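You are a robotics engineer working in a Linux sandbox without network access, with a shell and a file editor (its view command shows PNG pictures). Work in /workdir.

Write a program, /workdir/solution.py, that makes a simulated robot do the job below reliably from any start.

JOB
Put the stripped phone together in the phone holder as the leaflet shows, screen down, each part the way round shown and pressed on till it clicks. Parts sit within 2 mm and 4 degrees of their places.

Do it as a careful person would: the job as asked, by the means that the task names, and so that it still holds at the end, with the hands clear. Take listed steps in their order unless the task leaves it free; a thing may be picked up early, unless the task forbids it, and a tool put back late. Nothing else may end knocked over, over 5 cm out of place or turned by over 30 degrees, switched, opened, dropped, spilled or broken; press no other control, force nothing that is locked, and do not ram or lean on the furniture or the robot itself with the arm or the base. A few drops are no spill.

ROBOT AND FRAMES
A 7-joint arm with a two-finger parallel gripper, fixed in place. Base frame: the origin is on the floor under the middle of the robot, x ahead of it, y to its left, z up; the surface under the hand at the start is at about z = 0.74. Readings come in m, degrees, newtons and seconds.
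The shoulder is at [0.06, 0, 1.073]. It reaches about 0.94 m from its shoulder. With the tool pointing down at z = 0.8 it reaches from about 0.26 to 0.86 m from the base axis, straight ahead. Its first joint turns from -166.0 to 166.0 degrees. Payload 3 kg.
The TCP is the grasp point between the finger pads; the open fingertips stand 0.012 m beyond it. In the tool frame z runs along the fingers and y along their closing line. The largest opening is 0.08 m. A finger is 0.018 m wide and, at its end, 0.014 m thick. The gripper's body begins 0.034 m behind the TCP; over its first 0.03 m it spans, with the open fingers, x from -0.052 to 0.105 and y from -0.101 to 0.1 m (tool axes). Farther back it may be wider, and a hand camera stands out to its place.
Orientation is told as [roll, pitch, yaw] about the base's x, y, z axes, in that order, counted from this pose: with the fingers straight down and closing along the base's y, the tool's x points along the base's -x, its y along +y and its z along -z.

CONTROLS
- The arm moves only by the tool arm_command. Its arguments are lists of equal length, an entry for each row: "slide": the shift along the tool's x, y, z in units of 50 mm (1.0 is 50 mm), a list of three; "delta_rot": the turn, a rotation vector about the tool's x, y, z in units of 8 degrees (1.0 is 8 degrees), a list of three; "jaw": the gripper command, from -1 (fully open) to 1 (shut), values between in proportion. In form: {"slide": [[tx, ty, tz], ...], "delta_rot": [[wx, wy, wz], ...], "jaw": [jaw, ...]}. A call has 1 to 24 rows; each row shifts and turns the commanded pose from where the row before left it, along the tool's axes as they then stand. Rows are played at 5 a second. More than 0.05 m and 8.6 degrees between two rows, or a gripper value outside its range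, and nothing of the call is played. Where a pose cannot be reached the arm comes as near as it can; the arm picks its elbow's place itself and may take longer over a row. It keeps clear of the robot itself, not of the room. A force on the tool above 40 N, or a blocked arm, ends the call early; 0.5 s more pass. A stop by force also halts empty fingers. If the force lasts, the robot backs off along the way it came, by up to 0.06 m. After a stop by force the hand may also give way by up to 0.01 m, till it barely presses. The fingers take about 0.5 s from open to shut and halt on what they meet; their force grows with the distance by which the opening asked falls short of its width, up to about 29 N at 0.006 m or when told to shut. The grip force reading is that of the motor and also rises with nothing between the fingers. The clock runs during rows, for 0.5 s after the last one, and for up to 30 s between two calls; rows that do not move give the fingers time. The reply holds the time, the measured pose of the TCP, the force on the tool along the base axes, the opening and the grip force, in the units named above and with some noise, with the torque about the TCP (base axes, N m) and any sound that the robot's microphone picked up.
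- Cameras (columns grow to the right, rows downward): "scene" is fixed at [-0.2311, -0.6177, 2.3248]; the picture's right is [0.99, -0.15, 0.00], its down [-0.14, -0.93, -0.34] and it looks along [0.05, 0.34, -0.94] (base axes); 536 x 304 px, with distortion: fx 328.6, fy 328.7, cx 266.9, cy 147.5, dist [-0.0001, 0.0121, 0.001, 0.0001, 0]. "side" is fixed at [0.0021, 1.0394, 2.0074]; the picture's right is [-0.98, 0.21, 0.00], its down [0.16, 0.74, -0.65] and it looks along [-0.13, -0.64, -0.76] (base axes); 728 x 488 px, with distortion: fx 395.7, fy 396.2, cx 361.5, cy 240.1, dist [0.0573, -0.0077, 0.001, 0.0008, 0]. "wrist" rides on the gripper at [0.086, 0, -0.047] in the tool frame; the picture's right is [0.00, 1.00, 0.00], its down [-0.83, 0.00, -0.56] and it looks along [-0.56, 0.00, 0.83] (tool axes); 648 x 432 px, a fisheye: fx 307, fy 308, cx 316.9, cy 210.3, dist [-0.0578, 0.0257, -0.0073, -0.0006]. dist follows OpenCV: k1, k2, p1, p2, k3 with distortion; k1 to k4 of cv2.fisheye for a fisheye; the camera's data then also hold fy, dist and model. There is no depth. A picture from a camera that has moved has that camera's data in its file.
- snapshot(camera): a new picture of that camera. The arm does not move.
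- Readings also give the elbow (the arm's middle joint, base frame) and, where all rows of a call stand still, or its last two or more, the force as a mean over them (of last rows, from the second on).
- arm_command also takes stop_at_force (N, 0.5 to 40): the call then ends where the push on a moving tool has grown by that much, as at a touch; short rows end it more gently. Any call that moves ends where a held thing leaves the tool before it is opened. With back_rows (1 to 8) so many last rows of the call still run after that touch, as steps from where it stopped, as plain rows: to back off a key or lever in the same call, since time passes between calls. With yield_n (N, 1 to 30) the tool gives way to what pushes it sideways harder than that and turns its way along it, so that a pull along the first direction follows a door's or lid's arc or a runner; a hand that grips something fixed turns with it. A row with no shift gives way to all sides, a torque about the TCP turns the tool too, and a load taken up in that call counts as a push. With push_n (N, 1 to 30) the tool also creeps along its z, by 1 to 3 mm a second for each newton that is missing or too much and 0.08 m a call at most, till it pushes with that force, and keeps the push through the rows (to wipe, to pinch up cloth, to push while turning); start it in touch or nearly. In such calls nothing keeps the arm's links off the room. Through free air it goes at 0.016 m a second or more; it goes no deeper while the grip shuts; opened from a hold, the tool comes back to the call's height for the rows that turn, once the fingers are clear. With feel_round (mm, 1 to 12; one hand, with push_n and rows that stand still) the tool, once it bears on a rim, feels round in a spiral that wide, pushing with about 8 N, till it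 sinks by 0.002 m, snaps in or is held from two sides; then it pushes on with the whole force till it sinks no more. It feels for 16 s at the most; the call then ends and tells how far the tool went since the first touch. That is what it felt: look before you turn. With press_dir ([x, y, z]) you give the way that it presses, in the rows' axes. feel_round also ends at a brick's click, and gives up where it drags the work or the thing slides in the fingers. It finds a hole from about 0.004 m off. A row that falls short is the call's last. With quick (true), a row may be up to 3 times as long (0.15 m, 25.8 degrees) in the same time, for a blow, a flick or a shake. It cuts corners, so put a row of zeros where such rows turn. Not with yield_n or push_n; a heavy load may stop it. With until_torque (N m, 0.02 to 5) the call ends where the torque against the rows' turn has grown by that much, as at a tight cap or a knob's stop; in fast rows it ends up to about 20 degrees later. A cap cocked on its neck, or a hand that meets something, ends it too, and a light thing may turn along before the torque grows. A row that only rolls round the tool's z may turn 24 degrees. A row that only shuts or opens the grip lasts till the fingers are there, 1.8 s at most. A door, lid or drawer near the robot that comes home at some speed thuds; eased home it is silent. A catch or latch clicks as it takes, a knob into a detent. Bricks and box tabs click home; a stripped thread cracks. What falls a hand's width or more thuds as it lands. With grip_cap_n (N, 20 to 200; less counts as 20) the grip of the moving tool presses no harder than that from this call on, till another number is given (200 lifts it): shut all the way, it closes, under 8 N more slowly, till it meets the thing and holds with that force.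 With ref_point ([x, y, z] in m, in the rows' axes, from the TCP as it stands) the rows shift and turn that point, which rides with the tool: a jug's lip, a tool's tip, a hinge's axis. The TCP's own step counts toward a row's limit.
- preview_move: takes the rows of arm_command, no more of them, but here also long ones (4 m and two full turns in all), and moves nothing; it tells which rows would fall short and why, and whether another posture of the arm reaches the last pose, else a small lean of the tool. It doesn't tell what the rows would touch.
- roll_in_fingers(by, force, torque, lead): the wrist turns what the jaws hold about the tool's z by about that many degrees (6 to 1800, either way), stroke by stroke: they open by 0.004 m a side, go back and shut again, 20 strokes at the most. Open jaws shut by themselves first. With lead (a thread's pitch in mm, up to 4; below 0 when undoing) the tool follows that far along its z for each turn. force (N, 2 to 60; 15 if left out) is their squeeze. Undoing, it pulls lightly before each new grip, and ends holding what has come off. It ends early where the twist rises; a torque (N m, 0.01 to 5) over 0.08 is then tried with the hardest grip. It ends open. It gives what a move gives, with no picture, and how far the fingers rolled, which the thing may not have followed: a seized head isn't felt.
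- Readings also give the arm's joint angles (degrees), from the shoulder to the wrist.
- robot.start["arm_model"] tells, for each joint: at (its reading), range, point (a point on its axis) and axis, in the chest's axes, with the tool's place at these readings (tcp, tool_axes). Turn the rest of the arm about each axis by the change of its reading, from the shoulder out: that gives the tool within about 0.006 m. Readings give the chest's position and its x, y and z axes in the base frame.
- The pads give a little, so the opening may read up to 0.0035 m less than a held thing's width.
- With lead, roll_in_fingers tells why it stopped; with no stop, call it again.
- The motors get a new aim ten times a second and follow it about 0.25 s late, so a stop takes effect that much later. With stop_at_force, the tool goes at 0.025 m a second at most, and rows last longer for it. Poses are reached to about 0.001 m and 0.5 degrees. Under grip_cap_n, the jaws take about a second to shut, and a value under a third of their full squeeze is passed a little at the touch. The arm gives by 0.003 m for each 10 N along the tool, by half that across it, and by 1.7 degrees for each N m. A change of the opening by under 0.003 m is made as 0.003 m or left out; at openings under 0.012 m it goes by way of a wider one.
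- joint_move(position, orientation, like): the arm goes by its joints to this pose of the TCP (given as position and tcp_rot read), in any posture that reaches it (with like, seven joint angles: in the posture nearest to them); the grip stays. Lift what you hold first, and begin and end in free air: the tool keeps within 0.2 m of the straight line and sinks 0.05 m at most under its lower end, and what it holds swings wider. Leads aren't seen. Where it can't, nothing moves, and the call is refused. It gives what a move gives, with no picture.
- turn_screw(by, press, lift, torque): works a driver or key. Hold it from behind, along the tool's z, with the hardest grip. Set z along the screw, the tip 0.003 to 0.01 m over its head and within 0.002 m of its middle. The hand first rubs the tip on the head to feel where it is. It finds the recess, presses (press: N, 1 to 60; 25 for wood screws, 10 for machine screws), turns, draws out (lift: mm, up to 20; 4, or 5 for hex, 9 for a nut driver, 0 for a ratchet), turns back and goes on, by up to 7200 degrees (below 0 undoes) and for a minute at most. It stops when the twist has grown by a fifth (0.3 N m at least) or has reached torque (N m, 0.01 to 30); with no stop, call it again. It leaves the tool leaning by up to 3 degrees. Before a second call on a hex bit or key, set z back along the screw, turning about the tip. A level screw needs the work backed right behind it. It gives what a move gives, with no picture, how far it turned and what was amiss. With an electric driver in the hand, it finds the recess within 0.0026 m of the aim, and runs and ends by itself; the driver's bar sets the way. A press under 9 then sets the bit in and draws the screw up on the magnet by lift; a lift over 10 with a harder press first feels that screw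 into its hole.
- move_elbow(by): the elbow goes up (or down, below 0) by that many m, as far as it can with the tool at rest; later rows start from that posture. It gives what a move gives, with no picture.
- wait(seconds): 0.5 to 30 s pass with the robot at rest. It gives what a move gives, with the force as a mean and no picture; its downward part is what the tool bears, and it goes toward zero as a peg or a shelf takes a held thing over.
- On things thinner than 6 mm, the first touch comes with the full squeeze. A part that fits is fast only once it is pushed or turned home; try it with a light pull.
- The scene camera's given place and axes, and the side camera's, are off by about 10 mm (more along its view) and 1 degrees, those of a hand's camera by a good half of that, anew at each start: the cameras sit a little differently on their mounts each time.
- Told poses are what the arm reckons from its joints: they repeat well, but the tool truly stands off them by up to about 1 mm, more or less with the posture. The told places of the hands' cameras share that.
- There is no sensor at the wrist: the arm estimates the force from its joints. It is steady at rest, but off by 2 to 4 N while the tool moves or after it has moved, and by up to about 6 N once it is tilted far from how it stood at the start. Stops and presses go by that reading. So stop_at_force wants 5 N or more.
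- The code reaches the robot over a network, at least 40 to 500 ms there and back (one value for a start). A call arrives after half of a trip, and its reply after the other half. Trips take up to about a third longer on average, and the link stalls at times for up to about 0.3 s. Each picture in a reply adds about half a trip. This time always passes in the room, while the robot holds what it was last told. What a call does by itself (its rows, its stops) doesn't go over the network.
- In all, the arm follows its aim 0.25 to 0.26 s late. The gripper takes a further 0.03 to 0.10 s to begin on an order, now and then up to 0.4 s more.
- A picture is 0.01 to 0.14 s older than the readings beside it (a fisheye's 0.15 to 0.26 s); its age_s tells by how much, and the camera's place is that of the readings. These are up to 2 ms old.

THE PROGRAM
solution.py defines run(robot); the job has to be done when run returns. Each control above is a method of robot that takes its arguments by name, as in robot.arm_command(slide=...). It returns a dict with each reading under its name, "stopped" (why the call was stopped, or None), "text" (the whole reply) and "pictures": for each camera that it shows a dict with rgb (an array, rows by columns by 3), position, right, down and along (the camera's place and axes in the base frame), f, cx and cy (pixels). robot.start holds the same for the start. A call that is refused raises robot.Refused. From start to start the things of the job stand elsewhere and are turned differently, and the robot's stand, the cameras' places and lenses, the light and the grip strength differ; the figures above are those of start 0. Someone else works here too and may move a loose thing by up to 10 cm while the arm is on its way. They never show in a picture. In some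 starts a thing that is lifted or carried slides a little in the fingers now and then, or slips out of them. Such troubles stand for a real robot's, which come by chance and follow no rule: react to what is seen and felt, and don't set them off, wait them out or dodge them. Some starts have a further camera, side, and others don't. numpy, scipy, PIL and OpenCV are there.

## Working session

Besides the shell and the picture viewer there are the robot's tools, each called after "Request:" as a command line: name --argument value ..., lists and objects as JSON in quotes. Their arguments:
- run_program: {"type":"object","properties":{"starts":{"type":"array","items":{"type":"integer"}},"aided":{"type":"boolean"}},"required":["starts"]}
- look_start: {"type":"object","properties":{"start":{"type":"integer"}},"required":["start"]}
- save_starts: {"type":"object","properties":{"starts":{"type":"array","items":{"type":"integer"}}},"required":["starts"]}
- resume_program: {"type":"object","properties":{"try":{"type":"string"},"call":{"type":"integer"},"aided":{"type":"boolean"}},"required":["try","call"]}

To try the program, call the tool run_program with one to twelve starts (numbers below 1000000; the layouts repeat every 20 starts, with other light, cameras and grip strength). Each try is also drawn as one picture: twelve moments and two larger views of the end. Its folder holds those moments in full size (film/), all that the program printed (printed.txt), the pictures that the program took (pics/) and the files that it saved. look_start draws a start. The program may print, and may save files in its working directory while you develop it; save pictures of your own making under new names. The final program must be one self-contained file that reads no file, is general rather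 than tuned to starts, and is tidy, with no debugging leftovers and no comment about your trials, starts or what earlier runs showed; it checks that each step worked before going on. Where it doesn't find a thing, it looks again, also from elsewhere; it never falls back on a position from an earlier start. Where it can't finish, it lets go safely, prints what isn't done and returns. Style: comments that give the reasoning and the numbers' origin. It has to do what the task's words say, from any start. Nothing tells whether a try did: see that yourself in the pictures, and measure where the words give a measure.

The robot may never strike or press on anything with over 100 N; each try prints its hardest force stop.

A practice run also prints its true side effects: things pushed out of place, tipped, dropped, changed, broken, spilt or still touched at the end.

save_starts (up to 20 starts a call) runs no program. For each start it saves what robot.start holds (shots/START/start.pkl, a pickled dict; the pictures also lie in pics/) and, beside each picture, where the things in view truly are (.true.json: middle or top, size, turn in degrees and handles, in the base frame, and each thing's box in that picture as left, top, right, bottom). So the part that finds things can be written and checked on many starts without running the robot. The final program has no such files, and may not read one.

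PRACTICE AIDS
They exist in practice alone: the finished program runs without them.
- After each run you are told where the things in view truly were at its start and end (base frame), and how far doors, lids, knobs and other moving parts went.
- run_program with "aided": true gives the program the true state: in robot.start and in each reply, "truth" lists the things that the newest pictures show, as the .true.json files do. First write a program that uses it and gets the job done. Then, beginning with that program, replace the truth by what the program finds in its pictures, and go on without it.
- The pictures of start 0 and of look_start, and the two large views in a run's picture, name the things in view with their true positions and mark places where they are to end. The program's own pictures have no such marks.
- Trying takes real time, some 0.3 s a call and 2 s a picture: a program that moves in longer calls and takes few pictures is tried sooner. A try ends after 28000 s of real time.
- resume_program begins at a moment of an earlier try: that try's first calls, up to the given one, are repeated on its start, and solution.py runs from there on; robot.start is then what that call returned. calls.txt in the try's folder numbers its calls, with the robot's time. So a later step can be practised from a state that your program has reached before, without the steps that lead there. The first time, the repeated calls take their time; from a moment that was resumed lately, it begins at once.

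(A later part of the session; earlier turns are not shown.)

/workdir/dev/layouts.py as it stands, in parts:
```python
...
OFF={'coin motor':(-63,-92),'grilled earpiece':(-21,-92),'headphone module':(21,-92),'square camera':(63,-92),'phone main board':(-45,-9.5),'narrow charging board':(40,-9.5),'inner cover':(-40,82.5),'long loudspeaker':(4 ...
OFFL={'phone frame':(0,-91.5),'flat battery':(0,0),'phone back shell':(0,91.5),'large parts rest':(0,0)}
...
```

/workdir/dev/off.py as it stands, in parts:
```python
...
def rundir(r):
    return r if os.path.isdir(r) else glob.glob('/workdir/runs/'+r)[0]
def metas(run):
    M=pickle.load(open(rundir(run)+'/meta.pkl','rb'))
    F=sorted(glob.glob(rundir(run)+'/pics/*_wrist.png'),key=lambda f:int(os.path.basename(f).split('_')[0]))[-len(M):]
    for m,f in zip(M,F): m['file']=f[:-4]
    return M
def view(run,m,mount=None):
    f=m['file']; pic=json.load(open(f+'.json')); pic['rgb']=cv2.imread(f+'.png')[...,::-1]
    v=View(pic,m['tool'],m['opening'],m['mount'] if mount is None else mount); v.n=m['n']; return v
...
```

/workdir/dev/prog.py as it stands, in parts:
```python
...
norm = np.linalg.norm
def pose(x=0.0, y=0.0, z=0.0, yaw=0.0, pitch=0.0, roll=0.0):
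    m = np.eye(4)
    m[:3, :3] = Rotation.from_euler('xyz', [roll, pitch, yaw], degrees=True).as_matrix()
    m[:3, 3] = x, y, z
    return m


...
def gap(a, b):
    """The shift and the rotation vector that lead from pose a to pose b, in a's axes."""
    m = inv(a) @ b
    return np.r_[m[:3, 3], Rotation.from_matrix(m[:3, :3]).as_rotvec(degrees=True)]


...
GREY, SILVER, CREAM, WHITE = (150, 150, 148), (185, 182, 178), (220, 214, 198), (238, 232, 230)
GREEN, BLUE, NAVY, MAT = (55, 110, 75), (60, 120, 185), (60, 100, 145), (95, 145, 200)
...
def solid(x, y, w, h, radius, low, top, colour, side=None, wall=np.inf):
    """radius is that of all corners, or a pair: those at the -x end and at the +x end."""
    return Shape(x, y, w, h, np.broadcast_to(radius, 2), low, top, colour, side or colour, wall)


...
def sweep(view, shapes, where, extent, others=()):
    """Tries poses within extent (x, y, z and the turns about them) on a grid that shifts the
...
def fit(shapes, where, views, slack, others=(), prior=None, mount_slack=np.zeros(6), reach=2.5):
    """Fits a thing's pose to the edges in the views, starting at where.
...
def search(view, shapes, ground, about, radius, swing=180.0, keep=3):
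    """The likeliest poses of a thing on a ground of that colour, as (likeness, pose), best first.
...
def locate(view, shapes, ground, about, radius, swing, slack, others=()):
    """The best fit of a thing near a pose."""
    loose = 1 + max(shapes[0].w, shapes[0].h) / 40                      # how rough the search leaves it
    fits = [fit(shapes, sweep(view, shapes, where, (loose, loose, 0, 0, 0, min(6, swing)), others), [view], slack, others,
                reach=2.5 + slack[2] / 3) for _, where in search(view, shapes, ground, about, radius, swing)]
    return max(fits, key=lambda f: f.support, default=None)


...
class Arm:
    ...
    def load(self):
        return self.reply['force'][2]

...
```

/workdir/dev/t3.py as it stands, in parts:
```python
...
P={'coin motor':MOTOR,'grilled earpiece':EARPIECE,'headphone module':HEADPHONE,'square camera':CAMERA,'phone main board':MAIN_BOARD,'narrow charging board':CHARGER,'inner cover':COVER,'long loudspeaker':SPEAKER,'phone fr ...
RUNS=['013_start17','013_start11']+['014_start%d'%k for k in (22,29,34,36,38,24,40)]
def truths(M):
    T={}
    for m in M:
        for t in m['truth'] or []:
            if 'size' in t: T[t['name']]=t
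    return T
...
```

View /workdir/v/a.png

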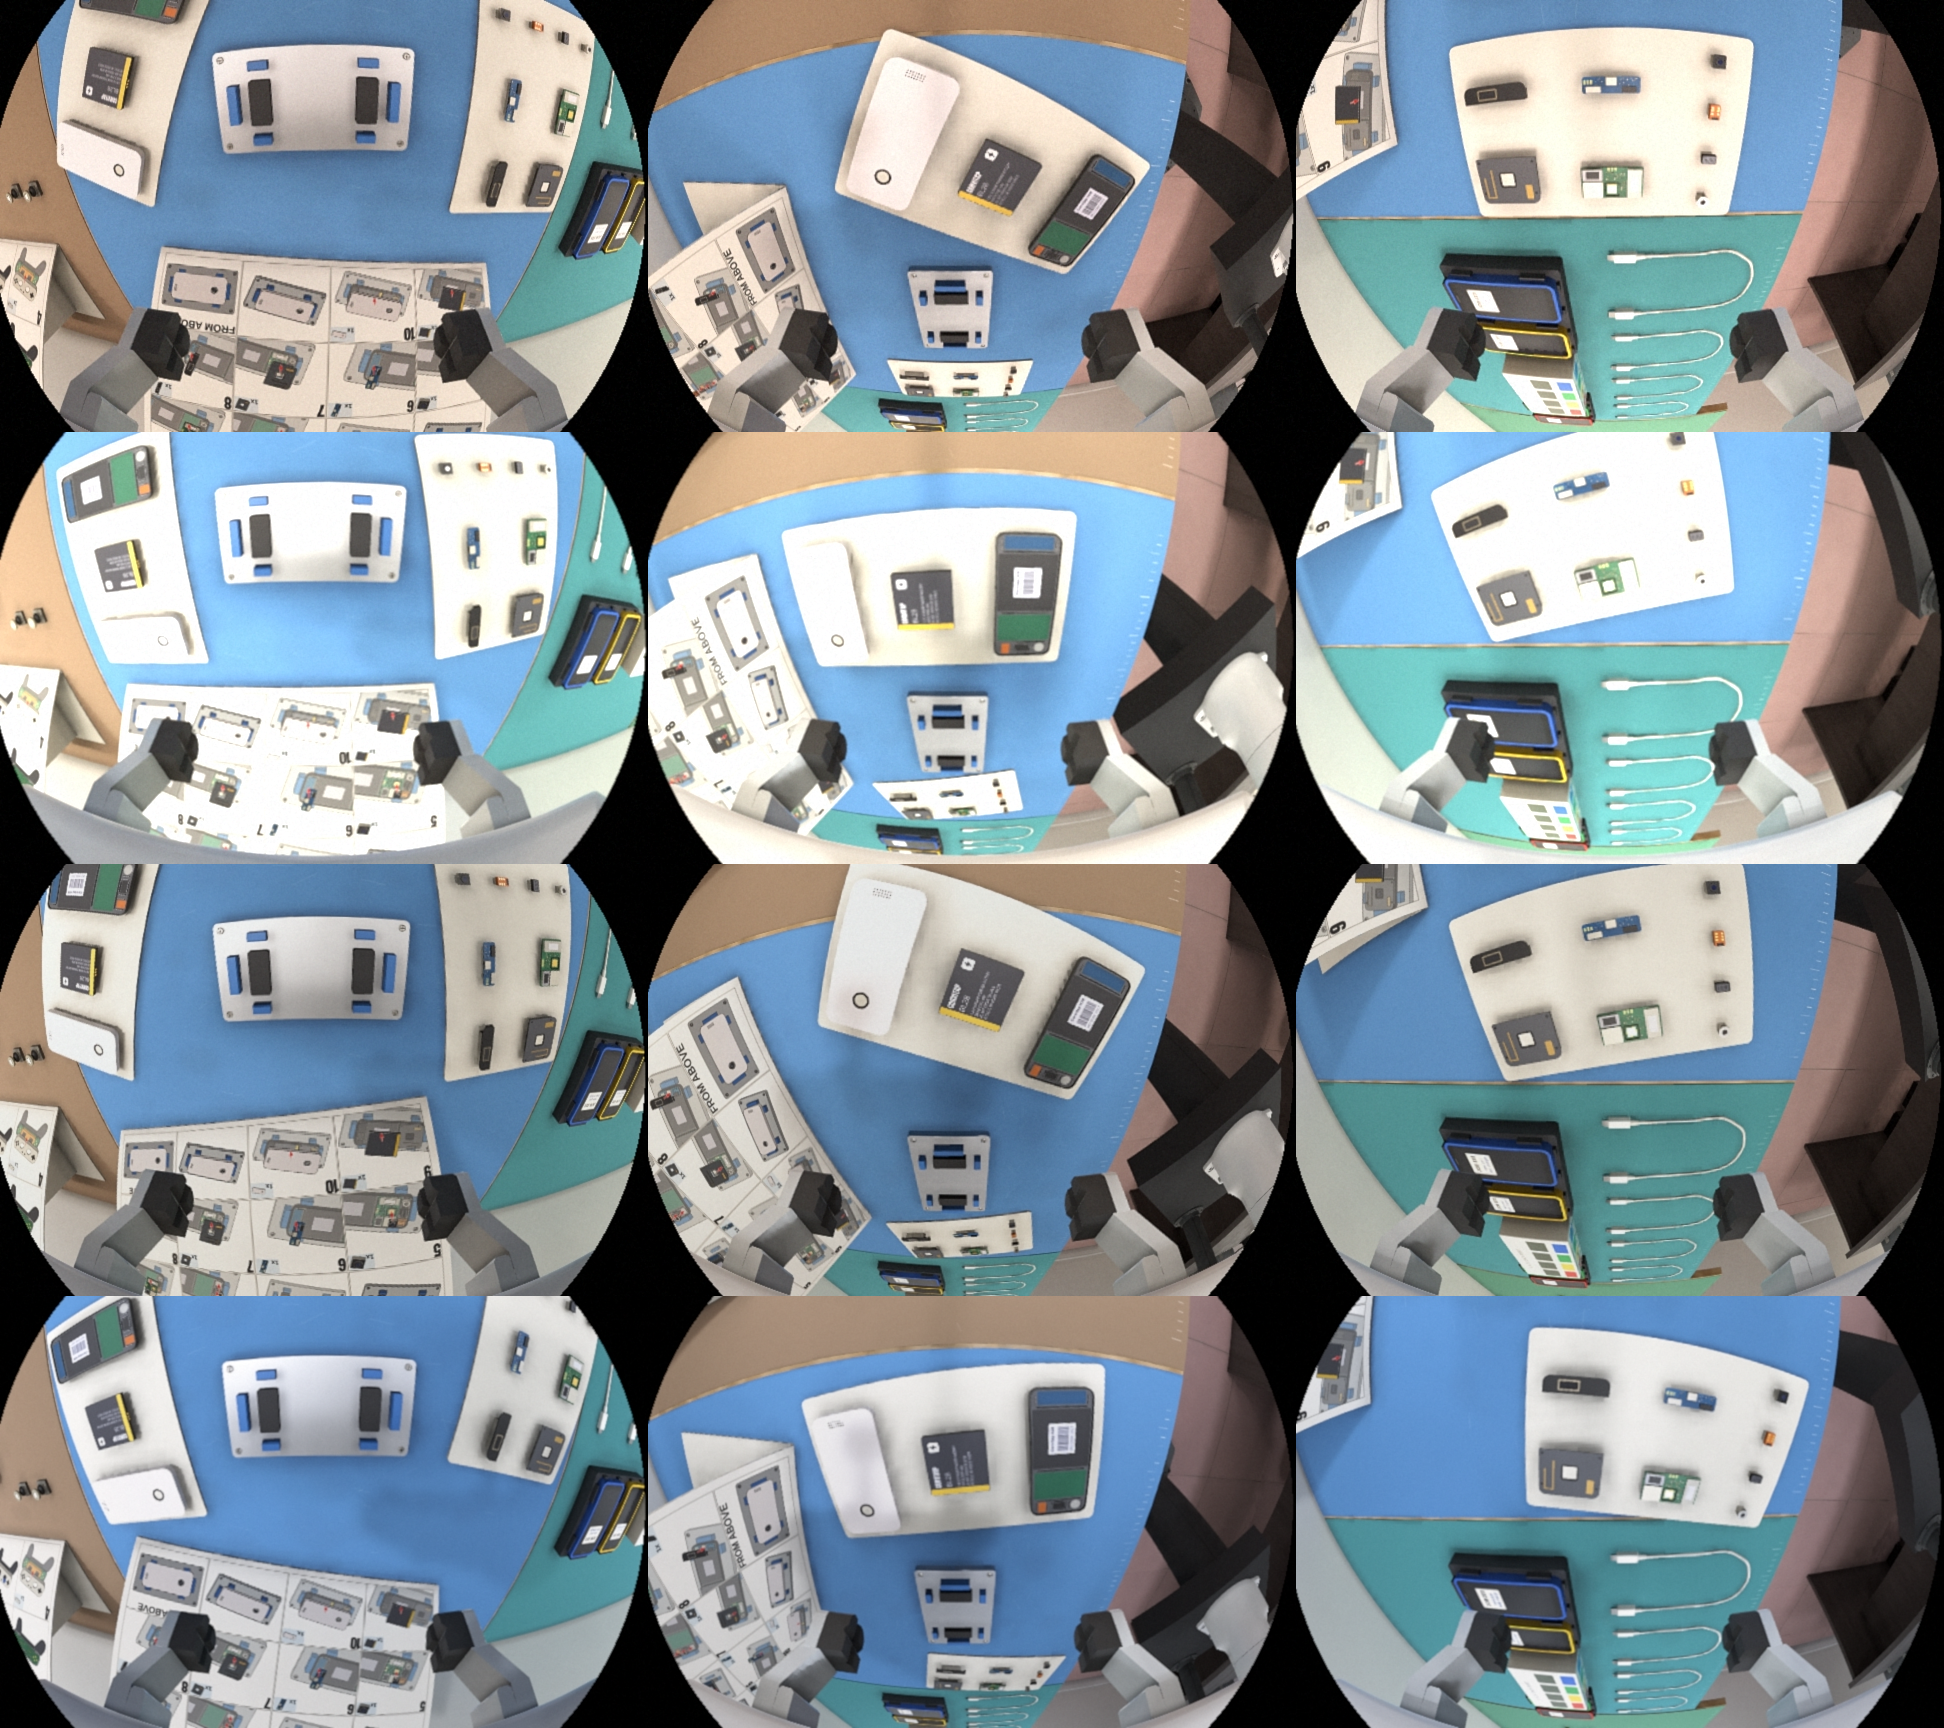

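```bash
cd /workdir/dev && cat > t6.py <<'EOF'
from t3 import *
LARGE=('phone frame','flat battery','phone back shell')
for run in RUNS:
    M=metas(run); T=truths(M); H=pickle.load(open(rundir(run)+'/cal.pkl','rb'))['holder']
    print(run)
    for name in P:
        sx=1 if name in LARGE else -1
        v=view(run,[m for m in M if m['label']=='survey%d'%sx][0]); t=T[name]; tp=pose(1e3*t['centre'][0],1e3*t['centre'][1],H[2,3]+10.8,t['yaw'])
        t0=time.time()
        hits=search(v,P[name],CREAM,H@pose(235*sx,-15,10.8),170,180,4); t1=time.time()
        s=''
        for l,w in hits:
            loose=1+max(P[name][0].w,P[name][0].h)/40
            f=fit(P[name],sweep(v,P[name],w,(loose,loose,0,0,0,6)),[v],(3,3,0.3,0.3,0.3,6)); g=gap(tp,f.pose)
            s+=' %s l%.2f s%.2f |'%(('OK%4.0f'%g[5] if norm(g[:2])<3 else '  %4.0f'%norm(g[:2])),l,f.support)
        print('  %-22s %.1f %.1f'%(name,t1-t0,time.time()-t1),s)
EOF
python t6.py
```

```text
013_start17
  coin motor             2.5 0.1       7 l0.75 s0.41 |      7 l0.75 s0.41 |      7 l0.75 s0.44 |      7 l0.75 s0.44 |
  grilled earpiece       2.6 0.1      84 l0.90 s0.78 |     84 l0.90 s0.78 | OK  -5 l0.79 s0.92 | OK 175 l0.79 s0.92 |
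  headphone module       2.6 0.1      42 l0.76 s0.44 |     42 l0.72 s0.30 |     43 l0.67 s0.61 |     41 l0.65 s0.30 |
  square camera          2.4 0.1  OK   0 l0.91 s0.81 | OK-180 l0.91 s0.81 | OK  91 l0.91 s0.81 | OK -89 l0.91 s0.81 |
  phone main board       4.8 0.2  OK   0 l0.75 s0.73 |    121 l0.60 s0.13 |    136 l0.58 s0.17 |     88 l0.57 s0.18 |
  narrow charging board  6.0 0.1  OK   0 l0.83 s0.92 |     87 l0.60 s0.41 |     72 l0.59 s0.19 |     98 l0.59 s0.37 |
  inner cover            4.9 0.1  OK  -0 l0.85 s0.88 | OK 180 l0.75 s0.58 |      4 l0.70 s0.41 |      4 l0.63 s0.40 |
  long loudspeaker       4.2 0.1  OK  -0 l0.92 s0.94 | OK 180 l0.87 s0.44 |     92 l0.62 s0.24 |     78 l0.61 s0.41 |
  phone frame            1.4 0.3  OK  -1 l0.83 s0.84 |     61 l0.46 s0.19 |    145 l0.44 s0.09 |     37 l0.42 s0.16 |
  flat battery           5.2 0.1  OK  -0 l0.83 s0.94 | OK  90 l0.70 s0.52 |      5 l0.67 s0.36 |      6 l0.64 s0.32 |
  phone back shell       1.8 0.2  OK  -0 l0.70 s0.92 | OK 180 l0.44 s0.49 |     45 l0.34 s0.26 |     52 l0.34 s0.58 |
013_start11
  coin motor             2.4 0.1     127 l0.69 s0.63 |    127 l0.69 s0.63 |    127 l0.69 s0.63 |    127 l0.69 s0.63 |
  grilled earpiece       2.6 0.1  OK 179 l0.93 s0.70 | OK  -1 l0.93 s0.70 |     83 l0.88 s0.75 |     83 l0.88 s0.75 |
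  headphone module       2.6 0.1  OK   3 l0.80 s0.67 |     41 l0.80 s0.73 |     41 l0.80 s0.61 |     42 l0.75 s0.37 |
  square camera          2.2 0.1  OK 179 l0.89 s0.84 | OK  -1 l0.89 s0.84 | OK  89 l0.89 s0.84 | OK -91 l0.89 s0.84 |
  phone main board       4.7 0.2  OK   0 l0.84 s0.67 |    112 l0.59 s0.27 |     89 l0.59 s0.19 |     85 l0.57 s0.14 |
  narrow charging board  7.1 0.1  OK   0 l0.90 s0.99 |     88 l0.65 s0.50 |     96 l0.63 s0.46 |     99 l0.63 s0.49 |
  inner cover            5.3 0.1  OK  -0 l0.93 s0.87 | OK 180 l0.82 s0.54 |      4 l0.62 s0.41 |      5 l0.60 s0.27 |
  long loudspeaker       4.3 0.1  OK  -0 l0.94 s0.92 | OK-180 l0.90 s0.45 |     64 l0.65 s0.41 |     92 l0.63 s0.24 |
  phone frame            1.5 0.4  OK   0 l0.93 s0.90 |     33 l0.52 s0.32 |    118 l0.46 s0.14 |     60 l0.46 s0.27 |
  flat battery           5.5 0.1  OK   0 l0.87 s0.94 | OK  90 l0.77 s0.51 |      7 l0.71 s0.47 |      8 l0.71 s0.41 |
  phone back shell       1.9 0.2  OK   2 l0.49 s0.59 |      5 l0.37 s0.38 |     52 l0.31 s0.33 |     52 l0.30 s0.60 |
014_start22
  coin motor             2.4 0.1     126 l0.66 s0.64 |    126 l0.66 s0.64 |    126 l0.66 s0.64 |    126 l0.66 s0.64 |
  grilled earpiece       2.9 0.1      83 l0.91 s0.32 |     83 l0.91 s0.32 | OK 178 l0.90 s0.79 | OK  -2 l0.90 s0.79 |
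  headphone module       2.8 0.1      41 l0.77 s0.42 |     42 l0.73 s0.68 |     42 l0.73 s0.60 | OK  14 l0.71 s0.56 |
  square camera          2.4 0.1  OK  90 l0.91 s0.86 | OK   0 l0.91 s0.86 | OK -90 l0.91 s0.86 | OK-180 l0.91 s0.86 |
  phone main board       4.9 0.2  OK   1 l0.80 s0.82 |    116 l0.58 s0.13 |     87 l0.57 s0.16 |    136 l0.56 s0.15 |
  narrow charging board  6.8 0.1  OK   1 l0.89 s0.96 |     88 l0.62 s0.44 |     98 l0.60 s0.44 |     98 l0.59 s0.49 |
  inner cover            5.1 0.1  OK   0 l0.90 s0.90 | OK-180 l0.79 s0.57 | OK -96 l0.66 s0.42 |      4 l0.62 s0.29 |
  long loudspeaker       4.4 0.1  OK   0 l0.94 s0.95 | OK-180 l0.88 s0.43 |     87 l0.63 s0.41 |     93 l0.62 s0.27 |
  phone frame            1.4 0.4  OK  -1 l0.90 s0.88 | OK 178 l0.47 s0.20 |     66 l0.43 s0.11 |     60 l0.42 s0.28 |
  flat battery           5.4 0.1  OK  -1 l0.86 s0.96 | OK  81 l0.71 s0.24 |      6 l0.69 s0.46 |      5 l0.66 s0.36 |
  phone back shell       1.9 0.2  OK  -0 l0.67 s0.95 |     23 l0.41 s0.48 |    245 l0.33 s0.15 |    133 l0.33 s0.22 |
014_start29
  coin motor             2.5 0.1      11 l0.71 s0.42 |     11 l0.71 s0.42 |     11 l0.71 s0.45 |     11 l0.71 s0.45 |
  grilled earpiece       3.2 0.1      86 l0.82 s0.64 |     86 l0.82 s0.64 | OK  -2 l0.80 s0.86 | OK 178 l0.80 s0.86 |
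  headphone module       3.2 0.1      40 l0.68 s0.76 | OK-106 l0.67 s0.46 |     43 l0.66 s0.69 |     43 l0.66 s0.69 |
  square camera          2.6 0.1  OK -91 l0.80 s0.83 | OK  89 l0.80 s0.83 | OK  -0 l0.79 s0.83 | OK 180 l0.79 s0.83 |
  phone main board       4.9 0.2  OK  -0 l0.71 s0.81 |    112 l0.61 s0.24 |     91 l0.60 s0.17 |    120 l0.59 s0.15 |
  narrow charging board  6.8 0.1  OK   0 l0.84 s0.94 |     89 l0.59 s0.30 |     73 l0.59 s0.24 |     87 l0.58 s0.20 |
  inner cover            5.0 0.1  OK  -0 l0.87 s0.96 |      4 l0.75 s0.55 |      4 l0.68 s0.37 | OK  80 l0.63 s0.37 |
  long loudspeaker       4.3 0.1  OK   0 l0.92 s1.00 | OK-180 l0.86 s0.45 |     93 l0.62 s0.27 |     78 l0.61 s0.46 |
  phone frame            1.3 0.3  OK  -0 l0.90 s0.82 |     15 l0.51 s0.25 |     58 l0.45 s0.13 |     94 l0.44 s0.17 |
  flat battery           5.6 0.1  OK  -0 l0.83 s0.96 |      3 l0.72 s0.57 |      7 l0.69 s0.54 |      9 l0.66 s0.36 |
  phone back shell       1.9 0.2  OK  -0 l0.66 s0.76 | OK 180 l0.44 s0.45 |    135 l0.31 s0.29 |     35 l0.31 s0.32 |
014_start34
  coin motor             2.5 0.1       9 l0.68 s0.35 |      9 l0.68 s0.35 |      9 l0.68 s0.35 |      9 l0.68 s0.35 |
  grilled earpiece       2.8 0.1      84 l0.90 s0.68 |     84 l0.90 s0.68 | OK 173 l0.85 s0.71 | OK  -7 l0.85 s0.70 |
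  headphone module       2.6 0.1      41 l0.76 s0.72 | OK-115 l0.74 s0.41 |     42 l0.73 s0.54 |     41 l0.71 s0.58 |
  square camera          2.3 0.1  OK  88 l0.85 s0.86 | OK 178 l0.85 s0.86 | OK  -2 l0.85 s0.86 | OK -92 l0.85 s0.86 |
  phone main board       5.1 0.2  OK   0 l0.74 s0.67 |    115 l0.61 s0.15 |     90 l0.59 s0.16 |     82 l0.59 s0.23 |
  narrow charging board  7.2 0.1  OK  -0 l0.88 s0.90 |     70 l0.60 s0.22 |     88 l0.60 s0.39 |     89 l0.59 s0.21 |
  inner cover            5.2 0.1  OK  -0 l0.88 s0.92 | OK 180 l0.76 s0.59 |      4 l0.69 s0.46 | OK  80 l0.66 s0.39 |
  long loudspeaker       4.4 0.1  OK  -0 l0.92 s1.00 | OK 180 l0.85 s0.46 |     93 l0.64 s0.34 |     86 l0.64 s0.37 |
  phone frame            1.4 0.3  OK  -1 l0.93 s0.82 |    157 l0.51 s0.08 | OK 179 l0.51 s0.27 |    153 l0.49 s0.10 |
  flat battery           5.5 0.1  OK  -1 l0.88 s0.95 | OK  82 l0.76 s0.27 |      4 l0.72 s0.46 |      7 l0.72 s0.41 |
  phone back shell       1.9 0.2  OK   2 l0.59 s0.71 |      4 l0.40 s0.40 |     50 l0.33 s0.26 |    234 l0.32 s0.19 |
014_start36
  coin motor             2.4 0.1       7 l0.67 s0.50 |      7 l0.67 s0.50 |      7 l0.67 s0.46 |      7 l0.67 s0.46 |
  grilled earpiece       2.9 0.1      85 l0.90 s0.74 |     85 l0.90 s0.74 |     82 l0.80 s0.35 |     82 l0.80 s0.35 |
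  headphone module       2.9 0.1      43 l0.77 s0.44 |     42 l0.73 s0.44 | OK   2 l0.67 s0.77 |     42 l0.65 s0.63 |
  square camera          2.5 0.1  OK-180 l0.90 s0.86 | OK   0 l0.90 s0.86 | OK  90 l0.90 s0.86 | OK -90 l0.90 s0.86 |
  phone main board       5.2 0.2  OK   0 l0.81 s0.86 |    120 l0.60 s0.11 |    136 l0.56 s0.15 |     90 l0.56 s0.18 |
  narrow charging board  6.8 0.1  OK   0 l0.87 s0.97 |     87 l0.61 s0.41 |     98 l0.60 s0.41 |     97 l0.59 s0.48 |
  inner cover            5.2 0.1  OK  -0 l0.90 s0.94 |      4 l0.80 s0.48 |      3 l0.67 s0.37 | OK 107 l0.63 s0.30 |
  long loudspeaker       4.4 0.1  OK  -0 l0.94 s0.95 | OK 180 l0.89 s0.44 |     94 l0.64 s0.26 |     87 l0.61 s0.44 |
  phone frame            1.3 0.4  OK  -0 l0.92 s0.82 | OK 180 l0.51 s0.28 |     60 l0.45 s0.26 |    117 l0.44 s0.09 |
  flat battery           5.3 0.1  OK  -0 l0.89 s0.95 |      3 l0.75 s0.49 |      8 l0.73 s0.39 |      3 l0.72 s0.39 |
  phone back shell       1.9 0.2  OK   2 l0.62 s0.77 |      4 l0.42 s0.39 |    142 l0.35 s0.43 |     52 l0.32 s0.59 |
014_start38
  coin motor             2.1 0.1      11 l0.64 s0.44 |     11 l0.64 s0.44 |     11 l0.64 s0.42 |     11 l0.64 s0.42 |
  grilled earpiece       2.6 0.1  OK   1 l0.80 s0.81 | OK-179 l0.80 s0.81 |     40 l0.73 s0.77 |     40 l0.73 s0.77 |
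  headphone module       2.5 0.1  OK-115 l0.66 s0.48 |    196 l0.66 s0.29 |     79 l0.64 s0.48 |     39 l0.64 s0.70 |
  square camera          2.2 0.1     197 l0.76 s0.59 |    197 l0.76 s0.59 |    198 l0.76 s0.57 |    198 l0.76 s0.57 |
  phone main board       5.1 0.2  OK   1 l0.75 s0.82 |     90 l0.61 s0.20 |    115 l0.60 s0.16 |    136 l0.57 s0.19 |
  narrow charging board  6.4 0.1  OK   1 l0.85 s0.94 |     89 l0.60 s0.41 |     70 l0.59 s0.21 |     86 l0.58 s0.23 |
  inner cover            4.3 0.1  OK   1 l0.87 s0.95 |      5 l0.73 s0.55 |      3 l0.70 s0.45 | OK  85 l0.63 s0.43 |
  long loudspeaker       3.6 0.1  OK   1 l0.92 s1.00 | OK-179 l0.86 s0.47 |     85 l0.64 s0.54 |     64 l0.62 s0.31 |
  phone frame            1.4 0.4  OK   1 l0.91 s0.83 | OK-179 l0.49 s0.29 |    117 l0.47 s0.13 |     33 l0.45 s0.31 |
  flat battery           4.9 0.1  OK   1 l0.88 s0.99 |      4 l0.76 s0.32 |      7 l0.72 s0.36 |      7 l0.72 s0.53 |
  phone back shell       1.7 0.2  OK   4 l0.64 s0.73 |      5 l0.41 s0.42 |    279 l0.33 s0.28 |     53 l0.33 s0.61 |
014_start24
  coin motor             2.2 0.1       7 l0.67 s0.50 |      7 l0.67 s0.50 |      7 l0.67 s0.55 |      7 l0.67 s0.55 |
  grilled earpiece       2.6 0.0      82 l0.90 s0.64 |     82 l0.90 s0.64 | OK  -0 l0.86 s0.66 | OK 180 l0.86 s0.66 |
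  headphone module       2.4 0.1      41 l0.74 s0.47 |      3 l0.70 s0.51 |     41 l0.67 s0.46 |     42 l0.67 s0.51 |
  square camera          2.2 0.1  OK 179 l0.85 s0.81 | OK  -1 l0.85 s0.81 | OK  90 l0.85 s0.83 | OK -90 l0.85 s0.83 |
  phone main board       4.7 0.2  OK   0 l0.74 s0.78 |     89 l0.61 s0.17 |    111 l0.59 s0.22 |    119 l0.57 s0.13 |
  narrow charging board  6.4 0.1  OK   0 l0.84 s0.92 |     88 l0.61 s0.40 |     91 l0.59 s0.13 |     71 l0.59 s0.22 |
  inner cover            5.0 0.1  OK  -0 l0.85 s0.94 | OK 180 l0.72 s0.49 | OK-100 l0.67 s0.39 | OK  80 l0.60 s0.39 |
  long loudspeaker       4.1 0.1  OK   0 l0.92 s1.00 | OK-180 l0.86 s0.45 |     65 l0.60 s0.29 |     86 l0.59 s0.41 |
  phone frame            1.3 0.4  OK  -0 l0.87 s0.83 | OK 178 l0.46 s0.19 |     59 l0.43 s0.11 |     37 l0.42 s0.13 |
  flat battery           5.0 0.1  OK  -0 l0.83 s0.91 | OK  90 l0.69 s0.39 |      6 l0.67 s0.45 |      5 l0.63 s0.27 |
  phone back shell       1.8 0.2  OK   0 l0.67 s0.99 |     15 l0.42 s0.39 |     50 l0.35 s0.58 |    129 l0.34 s0.29 |
014_start40
  coin motor             2.3 0.1       9 l0.65 s0.51 |      9 l0.65 s0.51 |      9 l0.65 s0.51 |      9 l0.65 s0.51 |
  grilled earpiece       2.7 0.1      87 l0.89 s0.70 |     87 l0.89 s0.70 | OK 178 l0.87 s0.82 | OK  -2 l0.87 s0.82 |
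  headphone module       2.6 0.1      43 l0.72 s0.71 |     44 l0.72 s0.46 |     41 l0.71 s0.65 |     41 l0.69 s0.61 |
  square camera          2.4 0.1  OK   1 l0.84 s0.83 | OK-179 l0.84 s0.83 | OK -90 l0.84 s0.83 | OK  90 l0.84 s0.83 |
  phone main board       4.9 0.2  OK   1 l0.82 s0.79 |    117 l0.59 s0.14 |     91 l0.58 s0.17 |     87 l0.57 s0.13 |
  narrow charging board  6.6 0.1  OK   1 l0.89 s0.88 |     89 l0.62 s0.38 |    101 l0.60 s0.21 |     71 l0.60 s0.29 |
  inner cover            4.9 0.1  OK  -0 l0.90 s0.98 | OK-180 l0.80 s0.64 | OK -93 l0.67 s0.43 | OK 108 l0.63 s0.26 |
  long loudspeaker       4.2 0.1  OK   0 l0.94 s0.97 | OK-180 l0.89 s0.46 |     93 l0.64 s0.33 |     64 l0.62 s0.36 |
  phone frame            1.4 0.4  OK   0 l0.90 s0.86 | OK-179 l0.48 s0.29 |     34 l0.47 s0.39 |    117 l0.44 s0.13 |
  flat battery           5.2 0.1  OK   0 l0.87 s0.97 |      3 l0.74 s0.25 |      7 l0.70 s0.35 |      8 l0.70 s0.37 |
  phone back shell       1.9 0.2  OK   3 l0.62 s0.75 |     18 l0.47 s0.48 |     50 l0.33 s0.24 |    132 l0.33 s0.39 |
```

```bash
cd /workdir/dev && cat > t7.py <<'EOF'
from t3 import *
from layouts import OFF, OFFL
s=pickle.load(open('/workdir/shots/0/start.pkl','rb')); print(s['arm_model']['range'])
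for t in json.load(open('/workdir/shots/0/pics/000_scene.true.json'))['things']: print(t['name'], t.get('centre'), t.get('size'), t.get('yaw'), {k:v for k,v in t.items() if k not in ('name','centre','size','yaw','box','tilt')})
for nm,sx,O in (('small parts rest',-1,OFF),('large parts rest',1,OFFL)):
  for run in RUNS:
    M=metas(run); T=truths(M); H=pickle.load(open(rundir(run)+'/cal.pkl','rb'))['holder']
    v=view(run,[m for m in M if m['label']=='survey%d'%sx][0]); t=T[nm]; tp=pose(1e3*t['centre'][0],1e3*t['centre'][1],H[2,3],t['yaw'])
    w,h=1e3*np.array(t['size'][:2]); S=[solid(0,0,w,h,4,0,3,CREAM)]
    t0=time.time(); f=locate(v,S,MAT,H@pose(235*sx,-15),120,60,(5,5,0.5,0.3,0.3,4))
    out=''
    for n,o in O.items():
        if n in P:
            o=np.array(o); g=fit(P[n],f.pose@pose(*o,10.8),[v],(3,3,0.3,0.3,0.3,6)); out+=' %s'%gap(f.pose,g.pose)[[0,1,5]].round(1)
    print(run,t['size'],'%.1fs s%.2f'%(time.time()-t0,f.support),gap(tp,f.pose)[[0,1,2,5]],out)
EOF
python t7.py
```

```text
[[-164.0, 164.0], [-99.0, 99.0], [-164.0, 164.0], [6.0, 174.0], [-164.0, 164.0], [-33.0, 179.0], [-209.0, 119.0]]
phone frame [0.456, -0.368, 0.754] [0.123, 0.057, 0.006] -65.0 {'foot_top_z': [0.751, 0.757]}
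coin motor [0.449, 0.208, 0.753] [0.011, 0.011, 0.004] -88.0 {'foot_top_z': [0.751, 0.755]}
grilled earpiece [0.451, 0.166, 0.753] [0.008, 0.013, 0.004] -88.0 {'foot_top_z': [0.751, 0.755]}
headphone module [0.452, 0.124, 0.753] [0.012, 0.008, 0.004] -88.0 {'foot_top_z': [0.751, 0.755]}
phone main board [0.532, 0.193, 0.753] [0.03, 0.053, 0.003] -88.0 {'foot_top_z': [0.751, 0.754]}
square camera [0.454, 0.082, 0.754] [0.011, 0.011, 0.006] -88.0 {'foot_top_z': [0.751, 0.757]}
narrow charging board [0.535, 0.108, 0.753] [0.013, 0.044, 0.004] -88.0 {'foot_top_z': [0.751, 0.755]}
inner cover [0.624, 0.191, 0.753] [0.045, 0.056, 0.004] -88.0 {'foot_top_z': [0.751, 0.755]}
long loudspeaker [0.627, 0.111, 0.754] [0.015, 0.053, 0.006] -88.0 {'foot_top_z': [0.751, 0.757]}
flat battery [0.539, -0.329, 0.754] [0.057, 0.053, 0.005] -65.0 {'foot_top_z': [0.751, 0.756]}
phone back shell [0.622, -0.29, 0.755] [0.126, 0.06, 0.008] -65.0 {'foot_top_z': [0.751, 0.759]}
large parts rest [0.539, -0.329, 0.749] [0.16, 0.27, 0.018] -65.0 {'foot_top_z': [0.74, 0.758]}
phone leaflet [0.849, -0.094, 0.873] [0.42, 0.193, 0.265] -93.0 {'foot_top_z': [0.74, 1.005]}
small parts rest [0.543, 0.148, 0.748] [0.17, 0.25, 0.015] -88.0 {'foot_top_z': [0.74, 0.755]}
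013_start17 [0.17, 0.25, 0.015] 0.7s s0.99 [-1.22 -0.14  0.43 -0.07]  [-63.1 -91.8   0. ] [-20.8 -91.8  -0. ] [ 21.4 -91.9  -0.3] [ 63.4 -91.5   0.3] [-44.4  -9.6   0.2] [40.5 -9.7  0.4] [-38.9  81.8  -0.4] [40.8 82.1 -0. ]
013_start11 [0.17, 0.25, 0.015] 0.6s s0.99 [0.55 0.63 0.91 0.04]  [-63.9 -92.5   0. ] [-20.3 -91.6   0.1] [ 21.3 -91.6   2.3] [ 63.2 -91.4  -0.4] [-44.1 -10.2   0.2] [ 40.1 -10.1   0.1] [-39.5  81.3  -0.4] [40.4 81.2 -0.1]
014_start22 [0.17, 0.25, 0.015] 0.7s s0.98 [0.05 0.48 0.49 0.24]  [-62.6 -92.    0. ] [-20.6 -91.8  -0.2] [ 21.3 -91.9   0.9] [ 63.2 -91.7  -0.2] [-44.3 -10.    0.3] [ 40.3 -10.    0.3] [-39.5  81.5  -0.2] [40.5 81.7 -0. ]
014_start29 [0.17, 0.25, 0.015] 0.6s s0.99 [-0.16  0.5   0.45 -0.01]  [-62.7 -91.9   0. ] [-20.6 -91.9   0.4] [ 21.4 -92.    1.3] [ 63.3 -91.6  -0. ] [-44.5  -9.7  -0.1] [40.3 -9.8  0.2] [-39.6  82.1  -0.1] [40.5 82.   0.1]
014_start34 [0.17, 0.25, 0.015] 0.6s s0.99 [-0.25  0.81  0.47 -0.18]  [-62.8 -92.   -0. ] [-20.4 -91.6  -2.5] [ 21.6 -91.8   1.1] [ 63.3 -91.6  -0.8] [-44.3  -9.8   0.5] [40.4 -9.8  0.2] [-39.5  82.1   0.1] [40.6 82.   0.1]
014_start36 [0.17, 0.25, 0.015] 0.6s s0.98 [-0.17  0.1   0.53 -0.06]  [-62.5 -91.9  -0. ] [-20.8 -91.9  -0.1] [ 21.3 -91.9   0.9] [ 63.2 -91.7   0.2] [-44.5  -9.9   0.2] [40.2 -9.9  0.2] [-39.6  81.7  -0.4] [40.5 81.8  0.1]
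014_start38 [0.17, 0.25, 0.015] 0.6s s0.98 [1.56 0.59 0.46 0.83]  [-62.6 -92.   -0. ] [-20.6 -91.9  -0.2] [ 21.3 -92.2   0.7] [ 63.1 -91.8   0. ] [-44.4 -10.    0.2] [40.2 -9.9  0.2] [-39.7  81.9  -0. ] [40.4 81.9 -0. ]
014_start24 [0.17, 0.25, 0.015] 0.5s s0.98 [-0.94 -0.01  0.55  0.14]  [-62.7 -91.9  -0. ] [-20.6 -91.6  -0.2] [ 21.3 -92.    0.9] [ 63.  -91.8  -0.2] [-44.4  -9.9   0.2] [ 40.2 -10.    0. ] [-39.5  81.7  -0.2] [40.5 81.7 -0. ]
014_start40 [0.17, 0.25, 0.015] 0.7s s0.97 [0.26 1.26 0.47 0.42]  [-62.4 -91.8   0. ] [-20.6 -91.7   0.6] [ 21.5 -92.   -0.6] [ 63.3 -91.6  -0.5] [-44.1 -10.    0.2] [ 40.4 -10.    0.2] [-39.4  81.7  -0.5] [40.6 81.6 -0.1]
013_start17 [0.16, 0.27, 0.018] 0.7s s0.64 [-1.05 66.8   0.25 -0.35]  [ -0.9 -89.9  -0.7] [-0.1  0.4  3.4] [-0.9 91.7 -0.5]
013_start11 [0.16, 0.27, 0.018] 0.6s s0.65 [-0.1  67.   -0.26  0.24]  [ -1.2 -93.2   0.8] [-1.4 -0.6  0.8] [ 1.7 92.7  2.2]
014_start22 [0.16, 0.27, 0.018] 0.5s s0.64 [-0.41 68.14  0.24 -0.39]  [ -1.1 -90.7  -0.7] [-2.1 -1.  -2.6] [ 0.8 93.9 -0.1]
014_start29 [0.16, 0.27, 0.018] 0.6s s0.59 [-0.11 68.13  0.02 -0.2 ]  [ -1.3 -90.9   0.2] [-1.1 -1.2  0.2] [ 0.5 93.  -0.2]
014_start34 [0.16, 0.27, 0.018] 0.6s s0.63 [ 0.89 71.32  0.43 -0.9 ]  [  1.7 -92.6  -2.2] [-1.2  0.2  0.2] [-1.7 90.6 -0. ]
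014_start36 [0.16, 0.27, 0.018] 0.7s s0.61 [ 0.65 69.76  0.14 -0.16]  [  1.8 -91.5   0.6] [-0.4  0.1  2.1] [ 0.8 91.2  0. ]
014_start38 [0.16, 0.27, 0.018] 0.6s s0.63 [-1.43 70.64  0.06  0.99]  [  0.5 -91.6   0.4] [-0.3 -0.5  2.2] [ 0.1 91.6  0. ]
014_start24 [0.16, 0.27, 0.018] 0.7s s0.58 [-0.78 68.36  0.4   0.03]  [  1.8 -90.5  -0.4] [-1.1  0.9 -0.2] [-3.7 91.3  0.1]
014_start40 [0.16, 0.27, 0.018] 0.5s s0.63 [ 0.88 70.12  0.29  0.5 ]  [ -0.4 -92.   -0.4] [ 0.1 -1.5  3. ] [-0.6 91.1  0.1]
```

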